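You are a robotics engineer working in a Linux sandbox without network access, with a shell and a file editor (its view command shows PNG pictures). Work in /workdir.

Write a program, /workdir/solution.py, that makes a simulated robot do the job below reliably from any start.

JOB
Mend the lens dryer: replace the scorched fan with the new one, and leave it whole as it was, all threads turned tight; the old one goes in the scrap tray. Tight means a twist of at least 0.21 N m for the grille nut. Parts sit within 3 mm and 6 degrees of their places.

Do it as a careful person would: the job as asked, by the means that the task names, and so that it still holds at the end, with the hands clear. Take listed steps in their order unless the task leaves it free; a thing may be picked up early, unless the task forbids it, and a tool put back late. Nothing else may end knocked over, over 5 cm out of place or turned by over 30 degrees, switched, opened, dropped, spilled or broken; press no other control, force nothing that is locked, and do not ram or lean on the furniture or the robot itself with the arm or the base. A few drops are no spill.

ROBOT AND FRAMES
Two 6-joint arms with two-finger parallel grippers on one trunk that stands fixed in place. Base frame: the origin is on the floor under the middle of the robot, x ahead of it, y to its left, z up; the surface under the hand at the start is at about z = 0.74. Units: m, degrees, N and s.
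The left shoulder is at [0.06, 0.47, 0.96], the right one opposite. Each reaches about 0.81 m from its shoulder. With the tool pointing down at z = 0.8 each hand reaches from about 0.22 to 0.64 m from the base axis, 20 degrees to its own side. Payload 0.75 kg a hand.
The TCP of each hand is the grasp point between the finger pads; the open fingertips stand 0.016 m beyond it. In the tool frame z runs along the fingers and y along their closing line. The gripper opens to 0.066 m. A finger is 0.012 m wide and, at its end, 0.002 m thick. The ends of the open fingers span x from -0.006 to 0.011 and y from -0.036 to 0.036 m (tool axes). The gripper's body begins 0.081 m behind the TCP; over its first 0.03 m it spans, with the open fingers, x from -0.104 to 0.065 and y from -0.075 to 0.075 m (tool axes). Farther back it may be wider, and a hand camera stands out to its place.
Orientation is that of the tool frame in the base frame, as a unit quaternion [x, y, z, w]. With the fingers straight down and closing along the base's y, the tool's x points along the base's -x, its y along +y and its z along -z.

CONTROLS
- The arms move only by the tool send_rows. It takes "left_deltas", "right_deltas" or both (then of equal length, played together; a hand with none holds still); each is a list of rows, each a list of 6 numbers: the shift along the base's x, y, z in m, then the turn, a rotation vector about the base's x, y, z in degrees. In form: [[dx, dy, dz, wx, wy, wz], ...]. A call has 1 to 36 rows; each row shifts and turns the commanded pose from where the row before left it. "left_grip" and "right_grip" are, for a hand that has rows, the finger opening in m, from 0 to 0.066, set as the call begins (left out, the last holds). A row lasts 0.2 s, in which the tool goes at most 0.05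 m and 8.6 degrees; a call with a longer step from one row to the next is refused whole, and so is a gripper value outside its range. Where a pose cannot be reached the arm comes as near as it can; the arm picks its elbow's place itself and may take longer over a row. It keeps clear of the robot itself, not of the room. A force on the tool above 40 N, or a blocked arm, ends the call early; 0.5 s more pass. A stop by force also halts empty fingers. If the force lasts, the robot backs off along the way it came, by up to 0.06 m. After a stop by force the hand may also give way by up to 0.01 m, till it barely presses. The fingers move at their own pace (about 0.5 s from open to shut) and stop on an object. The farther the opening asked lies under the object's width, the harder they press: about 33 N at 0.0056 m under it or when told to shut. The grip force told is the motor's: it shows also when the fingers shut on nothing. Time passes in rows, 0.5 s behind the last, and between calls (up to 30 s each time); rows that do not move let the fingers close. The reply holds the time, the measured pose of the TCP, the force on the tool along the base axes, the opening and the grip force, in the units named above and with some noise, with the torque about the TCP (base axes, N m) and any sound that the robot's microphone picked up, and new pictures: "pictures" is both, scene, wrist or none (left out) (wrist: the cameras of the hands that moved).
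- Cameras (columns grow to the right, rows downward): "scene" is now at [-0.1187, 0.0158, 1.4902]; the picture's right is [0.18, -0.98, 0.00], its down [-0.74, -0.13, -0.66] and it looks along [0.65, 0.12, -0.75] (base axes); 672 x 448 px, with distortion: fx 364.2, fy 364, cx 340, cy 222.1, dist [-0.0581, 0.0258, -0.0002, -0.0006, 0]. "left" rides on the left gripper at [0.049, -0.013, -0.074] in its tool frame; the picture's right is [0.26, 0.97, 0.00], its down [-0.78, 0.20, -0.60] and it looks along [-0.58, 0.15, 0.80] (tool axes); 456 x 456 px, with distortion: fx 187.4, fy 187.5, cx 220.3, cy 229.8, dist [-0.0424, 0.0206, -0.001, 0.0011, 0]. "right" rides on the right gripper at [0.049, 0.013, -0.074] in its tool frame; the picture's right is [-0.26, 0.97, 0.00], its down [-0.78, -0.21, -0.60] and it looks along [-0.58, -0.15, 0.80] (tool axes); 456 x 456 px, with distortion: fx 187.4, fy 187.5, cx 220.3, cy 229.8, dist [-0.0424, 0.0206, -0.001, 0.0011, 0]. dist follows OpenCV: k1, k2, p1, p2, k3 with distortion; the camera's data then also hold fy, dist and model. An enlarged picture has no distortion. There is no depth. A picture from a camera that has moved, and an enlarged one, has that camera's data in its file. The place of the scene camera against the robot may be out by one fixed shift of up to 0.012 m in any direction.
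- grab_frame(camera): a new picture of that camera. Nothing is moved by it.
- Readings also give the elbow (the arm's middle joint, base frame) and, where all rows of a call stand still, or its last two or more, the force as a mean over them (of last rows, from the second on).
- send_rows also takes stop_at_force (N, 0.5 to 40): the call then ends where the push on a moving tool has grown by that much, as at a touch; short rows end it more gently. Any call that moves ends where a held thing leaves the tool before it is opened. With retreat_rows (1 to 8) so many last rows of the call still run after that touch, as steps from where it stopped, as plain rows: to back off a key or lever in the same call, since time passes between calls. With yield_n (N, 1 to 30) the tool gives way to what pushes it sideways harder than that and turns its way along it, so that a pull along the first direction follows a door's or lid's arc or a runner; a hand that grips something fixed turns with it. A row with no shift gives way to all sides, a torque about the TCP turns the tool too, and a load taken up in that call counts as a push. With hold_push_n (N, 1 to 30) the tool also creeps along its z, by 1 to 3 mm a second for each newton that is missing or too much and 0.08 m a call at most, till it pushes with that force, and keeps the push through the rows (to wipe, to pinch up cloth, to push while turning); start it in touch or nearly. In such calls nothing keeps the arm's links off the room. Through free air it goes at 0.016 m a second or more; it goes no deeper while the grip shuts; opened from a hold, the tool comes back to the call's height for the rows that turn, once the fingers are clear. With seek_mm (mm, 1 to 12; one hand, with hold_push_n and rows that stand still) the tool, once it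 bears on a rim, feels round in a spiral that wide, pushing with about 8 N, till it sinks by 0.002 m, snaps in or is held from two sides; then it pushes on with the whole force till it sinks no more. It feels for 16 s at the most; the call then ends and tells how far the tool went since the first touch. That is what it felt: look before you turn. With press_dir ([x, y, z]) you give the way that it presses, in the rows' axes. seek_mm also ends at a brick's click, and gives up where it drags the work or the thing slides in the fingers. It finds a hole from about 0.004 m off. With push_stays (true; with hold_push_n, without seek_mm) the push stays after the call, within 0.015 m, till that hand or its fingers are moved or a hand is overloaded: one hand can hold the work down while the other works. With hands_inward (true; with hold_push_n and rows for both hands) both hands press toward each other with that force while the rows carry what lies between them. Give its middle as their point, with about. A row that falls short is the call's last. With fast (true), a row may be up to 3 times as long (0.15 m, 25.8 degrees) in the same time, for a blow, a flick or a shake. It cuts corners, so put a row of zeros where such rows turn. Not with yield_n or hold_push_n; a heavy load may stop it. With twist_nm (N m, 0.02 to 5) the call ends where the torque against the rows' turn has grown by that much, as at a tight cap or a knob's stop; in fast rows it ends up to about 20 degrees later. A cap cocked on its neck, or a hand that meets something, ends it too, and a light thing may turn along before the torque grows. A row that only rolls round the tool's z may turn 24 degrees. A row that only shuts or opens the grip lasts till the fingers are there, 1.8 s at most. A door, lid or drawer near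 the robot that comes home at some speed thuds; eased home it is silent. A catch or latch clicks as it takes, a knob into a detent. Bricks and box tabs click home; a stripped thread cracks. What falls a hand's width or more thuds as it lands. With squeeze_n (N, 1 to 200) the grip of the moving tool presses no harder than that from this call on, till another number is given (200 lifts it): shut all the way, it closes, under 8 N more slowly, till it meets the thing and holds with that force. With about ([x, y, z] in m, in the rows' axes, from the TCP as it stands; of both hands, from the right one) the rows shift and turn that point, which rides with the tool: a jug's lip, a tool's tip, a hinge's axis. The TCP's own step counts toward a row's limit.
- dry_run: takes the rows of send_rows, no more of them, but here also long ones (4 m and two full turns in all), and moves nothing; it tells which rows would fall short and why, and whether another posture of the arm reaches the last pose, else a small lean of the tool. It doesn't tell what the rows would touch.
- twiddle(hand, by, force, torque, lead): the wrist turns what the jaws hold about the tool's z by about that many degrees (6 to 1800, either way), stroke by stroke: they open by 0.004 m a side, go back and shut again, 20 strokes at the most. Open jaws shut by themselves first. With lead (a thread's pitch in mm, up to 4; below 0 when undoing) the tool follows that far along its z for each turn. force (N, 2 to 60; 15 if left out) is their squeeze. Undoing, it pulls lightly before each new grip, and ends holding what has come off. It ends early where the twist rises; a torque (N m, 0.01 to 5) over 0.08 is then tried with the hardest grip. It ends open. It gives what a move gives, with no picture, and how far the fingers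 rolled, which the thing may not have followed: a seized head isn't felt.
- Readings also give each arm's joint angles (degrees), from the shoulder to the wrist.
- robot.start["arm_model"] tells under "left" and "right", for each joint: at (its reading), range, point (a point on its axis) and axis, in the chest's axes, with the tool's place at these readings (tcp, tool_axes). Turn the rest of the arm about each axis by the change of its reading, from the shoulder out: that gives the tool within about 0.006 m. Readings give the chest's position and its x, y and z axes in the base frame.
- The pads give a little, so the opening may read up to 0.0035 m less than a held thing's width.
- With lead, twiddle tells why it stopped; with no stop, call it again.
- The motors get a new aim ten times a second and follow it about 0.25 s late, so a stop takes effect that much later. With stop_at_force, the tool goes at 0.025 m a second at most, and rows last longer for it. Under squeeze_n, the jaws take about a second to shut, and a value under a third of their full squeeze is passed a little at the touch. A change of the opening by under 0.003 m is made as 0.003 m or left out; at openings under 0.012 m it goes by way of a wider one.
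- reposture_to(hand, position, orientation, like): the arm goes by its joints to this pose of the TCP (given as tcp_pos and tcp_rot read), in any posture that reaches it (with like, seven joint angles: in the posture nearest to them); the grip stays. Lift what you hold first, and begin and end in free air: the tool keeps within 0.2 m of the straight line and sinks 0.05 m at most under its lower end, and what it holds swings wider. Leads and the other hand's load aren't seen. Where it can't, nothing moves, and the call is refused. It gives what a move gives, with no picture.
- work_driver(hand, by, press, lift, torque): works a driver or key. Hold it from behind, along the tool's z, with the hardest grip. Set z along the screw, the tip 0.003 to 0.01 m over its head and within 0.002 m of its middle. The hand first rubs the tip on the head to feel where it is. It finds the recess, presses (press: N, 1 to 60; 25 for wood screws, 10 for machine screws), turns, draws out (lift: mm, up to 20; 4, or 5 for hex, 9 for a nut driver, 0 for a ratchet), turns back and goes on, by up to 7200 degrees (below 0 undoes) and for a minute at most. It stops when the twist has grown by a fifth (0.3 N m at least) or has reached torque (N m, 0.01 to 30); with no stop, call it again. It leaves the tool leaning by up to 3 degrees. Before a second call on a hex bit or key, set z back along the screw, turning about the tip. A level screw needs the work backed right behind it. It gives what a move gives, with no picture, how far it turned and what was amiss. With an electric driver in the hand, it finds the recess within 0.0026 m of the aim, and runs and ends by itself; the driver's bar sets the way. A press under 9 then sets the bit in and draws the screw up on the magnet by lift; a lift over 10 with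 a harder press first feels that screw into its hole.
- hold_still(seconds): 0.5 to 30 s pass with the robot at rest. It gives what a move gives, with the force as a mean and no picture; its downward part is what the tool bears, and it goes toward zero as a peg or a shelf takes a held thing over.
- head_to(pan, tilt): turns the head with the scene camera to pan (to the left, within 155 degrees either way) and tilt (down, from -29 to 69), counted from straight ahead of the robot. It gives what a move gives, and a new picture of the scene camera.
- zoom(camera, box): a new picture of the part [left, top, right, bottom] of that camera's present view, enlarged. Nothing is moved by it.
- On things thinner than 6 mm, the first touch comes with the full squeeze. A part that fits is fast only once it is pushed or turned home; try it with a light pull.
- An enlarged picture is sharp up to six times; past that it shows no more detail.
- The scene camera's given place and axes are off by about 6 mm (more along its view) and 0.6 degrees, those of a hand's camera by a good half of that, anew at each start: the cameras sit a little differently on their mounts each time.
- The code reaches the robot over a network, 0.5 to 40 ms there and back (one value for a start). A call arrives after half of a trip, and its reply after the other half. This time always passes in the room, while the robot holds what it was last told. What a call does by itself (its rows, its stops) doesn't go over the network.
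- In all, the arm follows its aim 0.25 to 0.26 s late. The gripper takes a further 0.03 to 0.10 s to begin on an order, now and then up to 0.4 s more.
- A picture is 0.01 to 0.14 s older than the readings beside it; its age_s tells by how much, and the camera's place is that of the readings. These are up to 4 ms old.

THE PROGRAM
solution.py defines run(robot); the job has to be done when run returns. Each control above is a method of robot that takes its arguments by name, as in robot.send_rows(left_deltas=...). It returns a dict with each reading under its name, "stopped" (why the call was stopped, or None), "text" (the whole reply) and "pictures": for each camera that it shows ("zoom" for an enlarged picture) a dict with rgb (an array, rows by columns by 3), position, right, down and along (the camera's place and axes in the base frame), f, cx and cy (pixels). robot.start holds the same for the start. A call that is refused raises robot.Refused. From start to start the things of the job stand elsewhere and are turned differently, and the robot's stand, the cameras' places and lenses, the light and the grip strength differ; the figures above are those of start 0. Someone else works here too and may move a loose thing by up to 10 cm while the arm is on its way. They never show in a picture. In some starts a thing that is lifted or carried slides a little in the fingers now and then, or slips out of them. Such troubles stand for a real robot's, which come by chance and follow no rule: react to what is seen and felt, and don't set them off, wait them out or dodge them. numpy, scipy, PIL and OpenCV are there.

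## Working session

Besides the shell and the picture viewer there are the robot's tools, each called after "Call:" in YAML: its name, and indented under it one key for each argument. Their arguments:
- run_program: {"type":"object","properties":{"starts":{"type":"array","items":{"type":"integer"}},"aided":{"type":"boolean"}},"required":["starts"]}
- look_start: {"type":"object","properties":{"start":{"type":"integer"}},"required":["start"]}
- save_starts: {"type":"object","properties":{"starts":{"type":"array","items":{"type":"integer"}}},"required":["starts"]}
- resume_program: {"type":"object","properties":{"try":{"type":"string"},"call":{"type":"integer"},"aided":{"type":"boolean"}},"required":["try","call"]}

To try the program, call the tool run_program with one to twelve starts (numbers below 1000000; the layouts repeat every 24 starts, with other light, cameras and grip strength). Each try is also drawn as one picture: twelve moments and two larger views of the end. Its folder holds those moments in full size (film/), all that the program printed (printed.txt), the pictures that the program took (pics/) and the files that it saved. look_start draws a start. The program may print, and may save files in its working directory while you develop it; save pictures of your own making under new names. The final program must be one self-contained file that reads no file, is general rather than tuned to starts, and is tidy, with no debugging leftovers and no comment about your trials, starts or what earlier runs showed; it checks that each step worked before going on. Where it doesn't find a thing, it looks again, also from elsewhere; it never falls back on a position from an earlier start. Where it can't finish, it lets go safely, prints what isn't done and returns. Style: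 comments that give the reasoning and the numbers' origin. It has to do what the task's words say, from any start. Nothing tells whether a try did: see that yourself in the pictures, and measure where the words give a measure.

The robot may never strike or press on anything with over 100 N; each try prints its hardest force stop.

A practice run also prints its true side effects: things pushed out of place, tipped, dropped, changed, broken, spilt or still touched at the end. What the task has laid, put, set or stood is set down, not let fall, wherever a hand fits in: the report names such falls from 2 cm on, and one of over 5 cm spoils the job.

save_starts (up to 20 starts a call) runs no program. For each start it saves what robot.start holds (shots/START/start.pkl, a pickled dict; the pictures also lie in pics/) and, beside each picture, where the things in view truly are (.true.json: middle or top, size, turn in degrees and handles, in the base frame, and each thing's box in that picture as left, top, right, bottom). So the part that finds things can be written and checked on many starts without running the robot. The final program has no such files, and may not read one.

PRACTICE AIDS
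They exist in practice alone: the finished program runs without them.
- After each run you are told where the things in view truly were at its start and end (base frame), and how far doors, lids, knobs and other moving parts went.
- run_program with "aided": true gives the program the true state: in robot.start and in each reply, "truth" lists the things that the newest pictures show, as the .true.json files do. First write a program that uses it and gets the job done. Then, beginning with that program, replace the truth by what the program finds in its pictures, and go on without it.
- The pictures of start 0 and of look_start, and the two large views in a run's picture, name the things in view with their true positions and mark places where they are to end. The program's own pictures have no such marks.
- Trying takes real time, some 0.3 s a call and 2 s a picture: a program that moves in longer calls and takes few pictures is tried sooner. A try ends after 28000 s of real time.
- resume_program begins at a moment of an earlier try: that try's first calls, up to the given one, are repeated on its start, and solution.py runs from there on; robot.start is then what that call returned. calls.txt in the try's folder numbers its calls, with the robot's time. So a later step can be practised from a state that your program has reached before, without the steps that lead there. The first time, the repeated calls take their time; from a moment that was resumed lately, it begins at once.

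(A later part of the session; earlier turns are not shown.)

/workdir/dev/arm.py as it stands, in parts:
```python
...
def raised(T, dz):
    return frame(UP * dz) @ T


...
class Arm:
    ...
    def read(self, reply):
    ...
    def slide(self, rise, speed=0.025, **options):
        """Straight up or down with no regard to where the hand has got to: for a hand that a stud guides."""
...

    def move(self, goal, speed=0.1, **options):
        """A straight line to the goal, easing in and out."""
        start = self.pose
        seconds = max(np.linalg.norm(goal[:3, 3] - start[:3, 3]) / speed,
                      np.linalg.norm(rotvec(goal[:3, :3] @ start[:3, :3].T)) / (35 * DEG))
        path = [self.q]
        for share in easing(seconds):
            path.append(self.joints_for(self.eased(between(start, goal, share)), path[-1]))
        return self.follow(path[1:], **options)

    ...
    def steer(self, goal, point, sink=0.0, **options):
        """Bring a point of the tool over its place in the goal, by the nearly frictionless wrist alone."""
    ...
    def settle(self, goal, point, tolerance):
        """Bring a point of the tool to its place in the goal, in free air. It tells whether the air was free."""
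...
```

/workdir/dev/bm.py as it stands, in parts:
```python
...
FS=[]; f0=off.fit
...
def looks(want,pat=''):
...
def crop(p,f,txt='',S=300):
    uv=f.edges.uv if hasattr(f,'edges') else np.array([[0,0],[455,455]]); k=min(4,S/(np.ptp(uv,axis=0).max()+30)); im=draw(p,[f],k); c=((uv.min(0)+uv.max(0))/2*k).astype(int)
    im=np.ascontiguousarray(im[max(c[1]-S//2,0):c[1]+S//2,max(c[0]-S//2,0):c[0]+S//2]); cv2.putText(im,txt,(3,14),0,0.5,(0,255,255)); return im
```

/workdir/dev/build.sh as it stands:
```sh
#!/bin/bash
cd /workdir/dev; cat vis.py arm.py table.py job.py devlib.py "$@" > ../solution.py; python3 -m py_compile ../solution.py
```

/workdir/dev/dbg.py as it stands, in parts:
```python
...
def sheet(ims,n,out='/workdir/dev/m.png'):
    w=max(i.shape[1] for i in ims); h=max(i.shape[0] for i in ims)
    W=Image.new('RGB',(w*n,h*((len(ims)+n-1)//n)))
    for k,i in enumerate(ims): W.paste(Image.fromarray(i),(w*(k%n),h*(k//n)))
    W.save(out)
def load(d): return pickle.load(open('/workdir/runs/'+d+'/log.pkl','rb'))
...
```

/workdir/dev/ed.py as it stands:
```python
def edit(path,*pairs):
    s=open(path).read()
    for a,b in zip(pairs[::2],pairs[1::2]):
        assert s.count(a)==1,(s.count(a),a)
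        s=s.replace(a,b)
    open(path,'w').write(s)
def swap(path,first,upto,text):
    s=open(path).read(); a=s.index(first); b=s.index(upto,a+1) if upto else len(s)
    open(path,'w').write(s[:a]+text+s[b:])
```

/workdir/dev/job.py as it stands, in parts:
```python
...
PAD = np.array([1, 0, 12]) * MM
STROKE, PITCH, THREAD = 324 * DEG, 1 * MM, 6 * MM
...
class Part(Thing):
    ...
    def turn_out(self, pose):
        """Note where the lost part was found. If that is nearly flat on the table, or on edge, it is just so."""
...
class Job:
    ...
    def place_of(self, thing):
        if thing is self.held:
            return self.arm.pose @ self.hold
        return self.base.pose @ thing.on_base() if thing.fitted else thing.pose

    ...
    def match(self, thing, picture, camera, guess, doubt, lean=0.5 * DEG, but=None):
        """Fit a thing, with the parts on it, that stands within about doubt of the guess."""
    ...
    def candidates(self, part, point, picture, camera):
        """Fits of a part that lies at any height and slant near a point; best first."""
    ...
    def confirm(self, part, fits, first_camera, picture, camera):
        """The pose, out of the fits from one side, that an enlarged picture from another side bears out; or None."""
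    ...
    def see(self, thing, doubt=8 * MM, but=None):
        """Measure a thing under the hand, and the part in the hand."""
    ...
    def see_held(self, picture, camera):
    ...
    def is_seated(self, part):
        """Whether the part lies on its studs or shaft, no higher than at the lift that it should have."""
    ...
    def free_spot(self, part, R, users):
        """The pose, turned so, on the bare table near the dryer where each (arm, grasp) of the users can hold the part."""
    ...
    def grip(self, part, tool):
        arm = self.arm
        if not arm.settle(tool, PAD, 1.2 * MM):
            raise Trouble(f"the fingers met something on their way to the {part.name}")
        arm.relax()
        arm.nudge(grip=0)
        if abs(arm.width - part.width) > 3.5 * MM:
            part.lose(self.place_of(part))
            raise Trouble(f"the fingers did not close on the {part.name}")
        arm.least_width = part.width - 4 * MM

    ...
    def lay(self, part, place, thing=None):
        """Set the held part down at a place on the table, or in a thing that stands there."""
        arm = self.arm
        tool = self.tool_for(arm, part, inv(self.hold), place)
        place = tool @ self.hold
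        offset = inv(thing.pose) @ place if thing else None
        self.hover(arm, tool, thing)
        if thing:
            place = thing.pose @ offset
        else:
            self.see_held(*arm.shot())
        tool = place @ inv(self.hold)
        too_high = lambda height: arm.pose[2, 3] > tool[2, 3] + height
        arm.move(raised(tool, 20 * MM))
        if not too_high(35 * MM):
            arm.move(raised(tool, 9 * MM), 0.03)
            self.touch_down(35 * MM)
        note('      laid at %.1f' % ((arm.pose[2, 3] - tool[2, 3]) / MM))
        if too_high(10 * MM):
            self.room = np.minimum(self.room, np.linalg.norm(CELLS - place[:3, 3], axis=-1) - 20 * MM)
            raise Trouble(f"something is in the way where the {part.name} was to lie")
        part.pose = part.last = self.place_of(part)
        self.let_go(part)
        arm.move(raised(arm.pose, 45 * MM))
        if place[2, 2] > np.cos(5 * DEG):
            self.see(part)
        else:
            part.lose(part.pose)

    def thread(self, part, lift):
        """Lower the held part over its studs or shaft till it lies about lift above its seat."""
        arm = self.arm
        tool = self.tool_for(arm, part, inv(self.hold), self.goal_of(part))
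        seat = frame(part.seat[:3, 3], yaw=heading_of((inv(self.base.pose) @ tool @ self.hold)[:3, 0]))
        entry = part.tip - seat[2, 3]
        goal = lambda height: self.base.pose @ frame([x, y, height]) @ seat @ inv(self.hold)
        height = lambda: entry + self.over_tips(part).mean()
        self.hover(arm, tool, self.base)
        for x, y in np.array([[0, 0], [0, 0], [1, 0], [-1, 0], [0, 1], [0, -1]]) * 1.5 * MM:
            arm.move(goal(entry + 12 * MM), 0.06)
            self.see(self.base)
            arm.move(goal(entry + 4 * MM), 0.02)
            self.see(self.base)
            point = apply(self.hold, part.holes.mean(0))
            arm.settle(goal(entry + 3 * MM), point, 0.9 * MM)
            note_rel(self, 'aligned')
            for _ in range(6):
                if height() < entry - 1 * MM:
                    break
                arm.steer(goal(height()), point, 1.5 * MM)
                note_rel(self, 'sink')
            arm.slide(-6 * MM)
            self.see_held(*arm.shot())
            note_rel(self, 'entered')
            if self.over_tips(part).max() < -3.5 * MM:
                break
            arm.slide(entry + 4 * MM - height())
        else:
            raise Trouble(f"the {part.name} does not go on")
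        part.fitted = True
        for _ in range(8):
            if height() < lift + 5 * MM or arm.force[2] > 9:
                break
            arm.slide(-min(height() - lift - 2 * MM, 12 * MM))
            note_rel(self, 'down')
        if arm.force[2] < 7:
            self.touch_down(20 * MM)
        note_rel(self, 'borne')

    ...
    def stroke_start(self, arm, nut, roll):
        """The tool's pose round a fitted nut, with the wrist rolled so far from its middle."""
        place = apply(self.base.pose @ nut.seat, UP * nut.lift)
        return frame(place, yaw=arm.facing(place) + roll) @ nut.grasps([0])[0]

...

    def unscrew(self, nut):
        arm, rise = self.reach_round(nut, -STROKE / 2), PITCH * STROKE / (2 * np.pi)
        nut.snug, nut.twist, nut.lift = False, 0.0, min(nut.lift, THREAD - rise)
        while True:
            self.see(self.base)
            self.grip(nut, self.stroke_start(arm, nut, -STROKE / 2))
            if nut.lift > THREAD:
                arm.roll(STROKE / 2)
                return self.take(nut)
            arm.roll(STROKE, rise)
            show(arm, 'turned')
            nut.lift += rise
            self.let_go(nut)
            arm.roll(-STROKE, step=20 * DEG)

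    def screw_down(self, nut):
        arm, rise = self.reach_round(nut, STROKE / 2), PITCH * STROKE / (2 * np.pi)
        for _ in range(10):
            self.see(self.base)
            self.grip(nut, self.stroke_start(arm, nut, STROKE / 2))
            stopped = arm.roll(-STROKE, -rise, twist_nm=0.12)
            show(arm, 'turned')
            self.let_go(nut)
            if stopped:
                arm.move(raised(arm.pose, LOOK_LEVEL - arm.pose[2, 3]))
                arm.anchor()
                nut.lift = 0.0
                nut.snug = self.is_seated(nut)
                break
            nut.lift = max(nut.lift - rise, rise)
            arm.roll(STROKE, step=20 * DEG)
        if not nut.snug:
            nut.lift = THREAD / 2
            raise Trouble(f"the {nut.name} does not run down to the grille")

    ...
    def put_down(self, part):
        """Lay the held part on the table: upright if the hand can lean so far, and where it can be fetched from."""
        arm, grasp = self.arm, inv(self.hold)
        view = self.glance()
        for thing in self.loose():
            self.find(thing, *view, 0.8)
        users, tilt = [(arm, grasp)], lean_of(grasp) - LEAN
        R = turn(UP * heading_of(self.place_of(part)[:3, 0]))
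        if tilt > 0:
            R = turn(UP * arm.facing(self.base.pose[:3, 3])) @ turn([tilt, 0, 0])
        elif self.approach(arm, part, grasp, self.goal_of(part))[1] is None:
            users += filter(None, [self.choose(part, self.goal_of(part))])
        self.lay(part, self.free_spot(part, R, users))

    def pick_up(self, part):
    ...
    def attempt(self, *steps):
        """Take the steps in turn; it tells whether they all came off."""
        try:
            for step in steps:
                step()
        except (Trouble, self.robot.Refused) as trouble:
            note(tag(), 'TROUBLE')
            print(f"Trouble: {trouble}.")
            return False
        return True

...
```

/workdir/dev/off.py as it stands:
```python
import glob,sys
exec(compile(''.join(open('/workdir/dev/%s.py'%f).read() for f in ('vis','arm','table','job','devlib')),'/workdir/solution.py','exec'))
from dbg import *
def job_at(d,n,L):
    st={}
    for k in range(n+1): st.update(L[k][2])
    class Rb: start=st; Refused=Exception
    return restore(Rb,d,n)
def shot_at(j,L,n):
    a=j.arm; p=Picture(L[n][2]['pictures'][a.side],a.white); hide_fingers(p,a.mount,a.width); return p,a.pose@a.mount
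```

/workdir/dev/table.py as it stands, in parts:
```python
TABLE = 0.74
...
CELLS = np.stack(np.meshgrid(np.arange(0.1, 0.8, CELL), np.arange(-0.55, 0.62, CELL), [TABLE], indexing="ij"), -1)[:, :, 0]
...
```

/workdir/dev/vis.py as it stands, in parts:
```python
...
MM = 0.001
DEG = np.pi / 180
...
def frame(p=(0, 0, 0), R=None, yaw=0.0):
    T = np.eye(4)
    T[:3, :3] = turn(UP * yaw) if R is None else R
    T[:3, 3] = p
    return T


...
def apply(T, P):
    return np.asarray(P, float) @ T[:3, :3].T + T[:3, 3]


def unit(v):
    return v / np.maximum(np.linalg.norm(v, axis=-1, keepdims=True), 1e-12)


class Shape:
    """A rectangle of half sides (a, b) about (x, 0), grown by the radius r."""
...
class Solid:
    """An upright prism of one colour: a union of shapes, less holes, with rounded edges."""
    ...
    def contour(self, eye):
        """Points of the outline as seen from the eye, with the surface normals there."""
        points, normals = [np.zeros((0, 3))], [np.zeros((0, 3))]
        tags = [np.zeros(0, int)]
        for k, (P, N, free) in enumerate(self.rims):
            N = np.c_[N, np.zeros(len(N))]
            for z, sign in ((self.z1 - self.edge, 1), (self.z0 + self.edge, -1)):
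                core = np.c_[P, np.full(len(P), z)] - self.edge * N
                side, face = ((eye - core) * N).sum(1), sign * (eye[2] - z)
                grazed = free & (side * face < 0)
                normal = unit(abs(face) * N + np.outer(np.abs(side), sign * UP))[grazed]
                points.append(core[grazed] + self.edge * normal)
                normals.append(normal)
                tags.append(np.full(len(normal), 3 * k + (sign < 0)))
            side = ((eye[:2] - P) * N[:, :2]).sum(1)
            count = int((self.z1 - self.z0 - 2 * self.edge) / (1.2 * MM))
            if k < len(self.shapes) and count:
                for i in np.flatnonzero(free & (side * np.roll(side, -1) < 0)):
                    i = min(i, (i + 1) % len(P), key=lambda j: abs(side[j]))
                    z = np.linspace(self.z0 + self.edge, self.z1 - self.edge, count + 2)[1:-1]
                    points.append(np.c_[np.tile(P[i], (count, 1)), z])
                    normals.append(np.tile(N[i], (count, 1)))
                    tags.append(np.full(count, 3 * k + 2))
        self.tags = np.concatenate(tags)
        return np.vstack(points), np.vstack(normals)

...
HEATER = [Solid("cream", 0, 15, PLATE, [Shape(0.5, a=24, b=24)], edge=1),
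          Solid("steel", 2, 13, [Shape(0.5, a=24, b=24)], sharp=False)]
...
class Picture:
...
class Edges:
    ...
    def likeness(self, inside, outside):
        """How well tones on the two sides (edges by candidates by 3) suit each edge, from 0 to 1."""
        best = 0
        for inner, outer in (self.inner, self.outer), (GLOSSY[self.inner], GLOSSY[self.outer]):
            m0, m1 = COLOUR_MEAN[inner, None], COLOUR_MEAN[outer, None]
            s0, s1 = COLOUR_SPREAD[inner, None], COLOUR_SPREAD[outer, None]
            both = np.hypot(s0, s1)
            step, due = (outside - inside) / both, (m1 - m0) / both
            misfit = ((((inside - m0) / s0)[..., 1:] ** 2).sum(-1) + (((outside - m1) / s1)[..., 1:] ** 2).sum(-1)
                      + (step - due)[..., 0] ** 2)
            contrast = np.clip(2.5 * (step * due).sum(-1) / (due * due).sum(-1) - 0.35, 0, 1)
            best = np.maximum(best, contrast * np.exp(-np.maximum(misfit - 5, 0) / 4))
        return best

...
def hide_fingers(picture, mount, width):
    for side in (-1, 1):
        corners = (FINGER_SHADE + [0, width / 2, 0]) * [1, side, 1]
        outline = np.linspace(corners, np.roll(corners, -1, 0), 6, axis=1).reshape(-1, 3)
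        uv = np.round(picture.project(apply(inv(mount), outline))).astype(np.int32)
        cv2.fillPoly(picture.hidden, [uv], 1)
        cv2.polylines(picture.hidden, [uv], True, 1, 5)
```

```bash
cd /workdir/dev; cat > e20.py <<'E'
from ed import *
edit('arm.py','''    def move(self, goal, speed=0.1''','''    def unload(self):
        """Rise till the hand no longer bears on anything; rising freely, it reads a force below zero."""
        for _ in range(6):
            self.slide(4 * MM)
            if self.force[2] < 0:
                break

    def move(self, goal, speed=0.1''')
edit('job.py','''        if not arm.settle(tool, PAD, 1.2 * MM):
''','''        if not (arm.settle(tool, PAD, 1.2 * MM) or arm.settle(raised(tool, 3.5 * MM), PAD, 1.2 * MM)):
''',
'''            self.room = np.minimum(self.room, np.linalg.norm(CELLS - place[:3, 3], axis=-1) - 20 * MM)
''','',
'''        self.lay(part, self.free_spot(part, R, users))
''','''        place, room = self.free_spot(part, R, users), self.room
        self.room = np.minimum(room, np.linalg.norm(CELLS - place[:3, 3], axis=-1) - 20 * MM)
        self.lay(part, place)
        self.room = room
''',
'''        for x, y in np.array([[0, 0], [0, 0], [1, 0], [-1, 0], [0, 1], [0, -1]]) * 1.5 * MM:
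''','''        asides = np.array([[0, 0], [0, 0], [1, 0], [-1, 0], [0, 1], [0, -1]]) * 1.5 * MM
        for x, y in asides:
''',
'''            arm.slide(entry + 4 * MM - height())
''','''            arm.unload()
''',
'''        for _ in range(8):
            if height() < lift + 5 * MM or arm.force[2] > 9:
                break
''','''        for x, y in np.tile(asides, (2, 1)):
            if height() < lift + (8 if arm.force[2] > 9 else 5) * MM:
                break
            if arm.force[2] > 9:
                arm.unload()
                arm.steer(goal(height()), point)
''',
'''    def unscrew(self, nut):
''','''    def grip_for_stroke(self, nut, roll, origin):
        """Look and grip. A nut that sits off the roll's axis cranks the dryer along, so the grip goes part of that way back."""
        self.see(self.base)
        back = (origin - self.place_of(nut))[:3, 3] * [0.25, 0.25, 0]
        self.grip(nut, frame(unit(back) * min(np.linalg.norm(back), 1.8 * MM)) @ self.stroke_start(self.arm, nut, roll))

    def unscrew(self, nut):
''',
'''        while True:
            self.see(self.base)
            self.grip(nut, self.stroke_start(arm, nut, -STROKE / 2))
''','''        origin = self.place_of(nut)
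        while True:
            self.grip_for_stroke(nut, -STROKE / 2, origin)
''',
'''        for _ in range(10):
            self.see(self.base)
            self.grip(nut, self.stroke_start(arm, nut, STROKE / 2))
''','''        origin = self.place_of(nut)
        for _ in range(10):
            self.grip_for_stroke(nut, STROKE / 2, origin)
''')
E
python3 e20.py; cat > lo.py <<'E'
from off import *
import re,time
# lo.py RUN[:call]... : replay the searches for lost parts
ims=[]
for a in sys.argv[1:]:
    r,*ns=a.split(':'); d=glob.glob('/workdir/runs/'+r+'*')[0].split('/')[-1]; L=load(d)
    for m in re.finditer(r'#(\d+) located ([a-z ]+) (\[.*)',open('/workdir/runs/%s/out.txt'%d).read()):
        n=int(m[1])
        if ns and m[1] not in ns: continue
        k=max(k for k in range(n) if L[k][0]=='grab_frame'); j=job_at(d,k,L); part=[t for t in j.parts if t.name==m[2]][0]; p,cam=shot_at(j,L,k); t=time.time()
        fits=j.candidates(part,part.last[:3,3],p,cam); j2=job_at(d,n,L); a=j2.arm; p2=Picture(L[n][2]['pictures']['zoom'],a.white); hide_fingers(p2,a.mount,a.width)
        pose=j.confirm(part,fits,cam,p2,a.pose@a.mount) if fits else None
        if pose is None: print(d,n,'none'); continue
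        part.turn_out(pose); print(d[9:],n,m[2],apply(pose,part.middle)/MM,pose[:3,2]*100,part.askew,'%.0fs'%(time.time()-t),'was',' '.join(m[3].split()))
E
python3 lo.py 038_start101 038_start102 038_start107 | grep -v confirm
```

```text
101 333 fan shroud [346.4 374.1 755.3] [ -1.9  -2.0 100.0] False 78s was [348.3 374.5 766.2] axis [-26.1 -33.6 90.5] True
101 346 fan shroud [371.5 465.1 755.7] [ -1.7  -2.2 100.0] False 74s was [372.5 465.8 760.9] axis [-13.2 2.6 99.1] True
101 387 fan shroud [462.4 238.4 754.6] [ -1.0  -2.2 100.0] False 79s was [462.7 239.9 762.5] axis [-19.1 34.8 91.8] True
101 400 fan shroud [462.7 238.7 754.7] [ -0.9  -2.5 100.0] False 101s was [463.0 240.2 762.3] axis [-19.5 34.1 92.0] True/workdir/solution.py:284: RuntimeWarning: invalid value encountered in divide
  shifts = np.stack(np.meshgrid(grid, grid), -1).reshape(-1, 2)
numpy/linalg/_linalg.py:2431: RuntimeWarning: invalid value encountered in det
  r = _umath_linalg.det(a, signature=signature)
Traceback (most recent call last):
  File "/workdir/dev/lo.py", line 11, in <module>
    fits=j.candidates(part,part.last[:3,3],p,cam); j2=job_at(d,n,L); a=j2.arm; p2=Picture(L[n][2]['pictures']['zoom'],a.white); hide_fingers(p2,a.mount,a.width)
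  File "/workdir/solution.py", line 1068, in candidates
    fits = self.candidates(part, point, picture, camera)
                     ~~~~~^^^^^^^^^^^^^^^^^^^^^^^^^^^^^^
  File "/workdir/solution.py", line 950, in match
    for guess in guesses:
        ^^^^^^^^^^^^^^^^^
  File "/workdir/solution.py", line 355, in fit
    def is_flipped(picture, T):
                             ^^
  File "/workdir/solution.py", line 18, in rotvec
    return Rotation.from_matrix(R).as_rotvec()
           ~~~~~~~~~~~~~~~~~~~~^^^
  File "scipy/spatial/transform/_rotation.pyx", line 1159, in scipy.spatial.transform._rotation.Rotation.from_matrix
numpy.linalg.LinAlgError: SVD did not converge
```

```bash
cd /workdir/dev; cat > e20.py <<'E'
from ed import *
edit('vis.py','''/ (due * due).sum(-1) - 0.35''','''/ ((due * due).sum(-1) + 1e-9) - 0.35''')
edit('job.py','except (Trouble, self.robot.Refused) as trouble:','except (Trouble, self.robot.Refused, np.linalg.LinAlgError) as trouble:')
E
python3 e20.py; ./build.sh; cat > e30.py <<'E'
from bm import *
import warnings; warnings.simplefilter('error')
R={}
for tag_,kind,j,th,p,cam,share in looks(lambda d,n,k,name:'shroud' not in name and (name!='dryer' or 190<n<450 and n%3==0) and (k!='held' or n%3==0),sys.argv[1]):
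    if kind=='see': f=j.match(th,p,cam,th.pose,8*MM,(2 if th.askew else 0.4 if th is j.base else 1)*DEG); f=f if f.share>0.7 else j.match(th,p,cam,th.pose,25*MM,DEG)
    elif kind=='held':
        try: j.see_held(p,cam)
        except Trouble: pass
        f=FS[0]
    else: j.is_seated(th); f=FS[-1]
    R.setdefault((kind,th.name.replace('first ','').replace('second ','')),[]).append((f.share,share,tag_))
for k,v in sorted(R.items()):
    v.sort(); print(*k,len(v),'med %.2f (%.2f)'%(np.median([r[0] for r in v]),np.median([r[1] for r in v])),' '.join('%s=%.2f'%(r[2],r[0]) for r in v[:3]))
E
time python3 e30.py 038
```

```text
held grille nut 42 med 0.90 (0.91) 97:177=0.69 102:165=0.72 98:177=0.76
held heater plate 15 med 0.91 (0.91) 107:381=0.80 104:381=0.82 105:228=0.84
held new fan 10 med 0.88 (0.89) 106:291=0.86 109:297=0.87 97:309=0.87
held scorched fan 6 med 0.91 (0.91) 107:297=0.85 98:282=0.89 102:264=0.90
held top grille 19 med 0.97 (0.97) 109:438=0.86 97:201=0.88 98:405=0.89
seat grille nut 33 med 0.91 (0.90) 110:91=0.00 97:559=0.40 109:535=0.71
seat heater plate 10 med 0.83 (0.97) 107:403=0.12 107:411=0.17 97:434=0.82
seat new fan 10 med 0.90 (0.90) 107:339=0.85 108:329=0.86 102:303=0.87
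seat top grille 8 med 0.95 (0.96) 106:418=0.89 109:455=0.89 98:429=0.93
see dryer 89 med 0.93 (0.94) 107:411=0.47 106:204=0.79 100:444=0.80
see grille nut 62 med 0.95 (0.95) 108:523=0.00 104:516=0.15 100:418=0.19
see heater plate 45 med 0.72 (0.85) 107:441=0.19 105:268=0.24 105:354=0.25
see new fan 20 med 0.95 (0.95) 107:310=0.84 102:278=0.87 108:294=0.88
see scorched fan 10 med 0.98 (0.98) 102:273=0.95 101:285=0.97 100:274=0.98
see scrap tray 10 med 0.98 (1.00) 101:277=0.96 98:284=0.96 108:280=0.96
see top grille 27 med 0.91 (0.93) 106:379=0.84 109:430=0.85 97:212=0.86Exception ignored in: <_io.FileIO name='/workdir/dev/cache/038_start100.pkl' mode='rb' closefd=True>
Traceback (most recent call last):
  File "/workdir/dev/bm.py", line 9, in looks
    C=pickle.load(open(f,'rb')); d=f.split('start')[-1][:-4]
ResourceWarning: unclosed file <_io.BufferedReader name='/workdir/dev/cache/038_start100.pkl'>
Exception ignored in: <_io.FileIO name='/workdir/dev/cache/038_start101.pkl' mode='rb' closefd=True>
Traceback (most recent call last):
  File "/workdir/dev/bm.py", line 9, in looks
    C=pickle.load(open(f,'rb')); d=f.split('start')[-1][:-4]
ResourceWarning: unclosed file <_io.BufferedReader name='/workdir/dev/cache/038_start101.pkl'>
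Exception ignored in: <_io.FileIO name='/workdir/dev/cache/038_start102.pkl' mode='rb' closefd=True>
Traceback (most recent call last):
  File "/workdir/dev/bm.py", line 9, in looks
    C=pickle.load(open(f,'rb')); d=f.split('start')[-1][:-4]
ResourceWarning: unclosed file <_io.BufferedReader name='/workdir/dev/cache/038_start102.pkl'>
Exception ignored in: <_io.FileIO name='/workdir/dev/cache/038_start104.pkl' mode='rb' closefd=True>
Traceback (most recent call last):
  File "/workdir/dev/bm.py", line 9, in looks
    C=pickle.load(open(f,'rb')); d=f.split('start')[-1][:-4]
ResourceWarning: unclosed file <_io.BufferedReader name='/workdir/dev/cache/038_start104.pkl'>
Exception ignored in: <_io.FileIO name='/workdir/dev/cache/038_start105.pkl' mode='rb' closefd=True>
Traceback (most recent call last):
  File "/workdir/dev/bm.py", line 9, in looks
    C=pickle.load(open(f,'rb')); d=f.split('start')[-1][:-4]
ResourceWarning: unclosed file <_io.BufferedReader name='/workdir/dev/cache/038_start105.pkl'>
Exception ignored in: <_io.FileIO name='/workdir/dev/cache/038_start106.pkl' mode='rb' closefd=True>
Traceback (most recent call last):
  File "/workdir/dev/bm.py", line 9, in looks
    C=pickle.load(open(f,'rb')); d=f.split('start')[-1][:-4]
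ResourceWarning: unclosed file <_io.BufferedReader name='/workdir/dev/cache/038_start106.pkl'>
Exception ignored in: <_io.FileIO name='/workdir/dev/cache/038_start107.pkl' mode='rb' closefd=True>
Traceback (most recent call last):
  File "/workdir/dev/bm.py", line 9, in looks
    C=pickle.load(open(f,'rb')); d=f.split('start')[-1][:-4]
ResourceWarning: unclosed file <_io.BufferedReader name='/workdir/dev/cache/038_start107.pkl'>
Exception ignored in: <_io.FileIO name='/workdir/dev/cache/038_start108.pkl' mode='rb' closefd=True>
Traceback (most recent call last):
  File "/workdir/dev/bm.py", line 9, in looks
    C=pickle.load(open(f,'rb')); d=f.split('start')[-1][:-4]
ResourceWarning: unclosed file <_io.BufferedReader name='/workdir/dev/cache/038_start108.pkl'>
Exception ignored in: <_io.FileIO name='/workdir/dev/cache/038_start109.pkl' mode='rb' closefd=True>
Traceback (most recent call last):
  File "/workdir/dev/bm.py", line 9, in looks
    C=pickle.load(open(f,'rb')); d=f.split('start')[-1][:-4]
ResourceWarning: unclosed file <_io.BufferedReader name='/workdir/dev/cache/038_start109.pkl'>
Exception ignored in: <_io.FileIO name='/workdir/dev/cache/038_start110.pkl' mode='rb' closefd=True>
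Traceback (most recent call last):
  File "/workdir/dev/bm.py", line 9, in looks
    C=pickle.load(open(f,'rb')); d=f.split('start')[-1][:-4]
ResourceWarning: unclosed file <_io.BufferedReader name='/workdir/dev/cache/038_start110.pkl'>
Exception ignored in: <_io.FileIO name='/workdir/dev/cache/038_start97.pkl' mode='rb' closefd=True>
Traceback (most recent call last):
  File "/workdir/dev/bm.py", line 9, in looks
    C=pickle.load(open(f,'rb')); d=f.split('start')[-1][:-4]
ResourceWarning: unclosed file <_io.BufferedReader name='/workdir/dev/cache/038_start97.pkl'>
Exception ignored in: <_io.FileIO name='/workdir/dev/cache/038_start98.pkl' mode='rb' closefd=True>
Traceback (most recent call last):
  File "/workdir/dev/bm.py", line 9, in looks
    C=pickle.load(open(f,'rb')); d=f.split('start')[-1][:-4]
ResourceWarning: unclosed file <_io.BufferedReader name='/workdir/dev/cache/038_start98.pkl'>

real	1m3.976s
user	0m59.488s
sys	0m0.905s
```

```bash
cd /workdir/dev; cat > e20.py <<'E'
from ed import *
edit('vis.py','''free & (side * face < 0)''','''free & (side * face < 0) & (sign > 0 or k < len(self.shapes) or self.z1 - self.z0 < MM)''')
E
python3 e20.py; sed -i "s/simplefilter('error')/simplefilter('error',RuntimeWarning)/" e30.py; cat > e31.py <<'E'
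from bm import *
H=list(HEATER); ims=[]
for name,sol in (('plain',H),('bore',H+[Solid("bore",15,15.2,[Shape(3.5,x=-60),Shape(3.5,x=60)])])):
    R=[]
    for tag_,kind,j,th,p,cam,share in looks(lambda d,n,k,name:'heater' in name and k=='see' and d!='105'):
        if share<0.5 or th.askew: continue
        th.solids=sol; f=j.match(th,p,cam,th.pose,25*MM,DEG); T=cam@f.T; R.append([f.share,(T[2,3]-TABLE)/MM,np.hypot(*T[:2,2])/DEG]); ims.append((f.share,name,crop(p,f,tag_+name)))
    R=np.array(R); print(name,len(R),np.sort(R[:,0])[[0,1,len(R)//2]]*100,R[:,1:].mean(0),R[:,1:].std(0))
ims=[i[2] for i in sorted(ims,key=lambda i:i[0]) if i[1]=='bore'][:3]
for tag_,kind,j,th,p,cam,share in looks(lambda d,n,k,name:(d,n,k)==('97',559,'seat')): j.is_seated(th); ims.append(crop(p,FS[-1]))
sheet(ims,4)
E
python3 e31.py
```

```text
plain 44 [80.1 81.0 86.1] [-0.8  0.6] [1.3 0.3]
bore 44 [81.9 84.0 88.8] [-0.9  0.5] [1.3 0.3]
```

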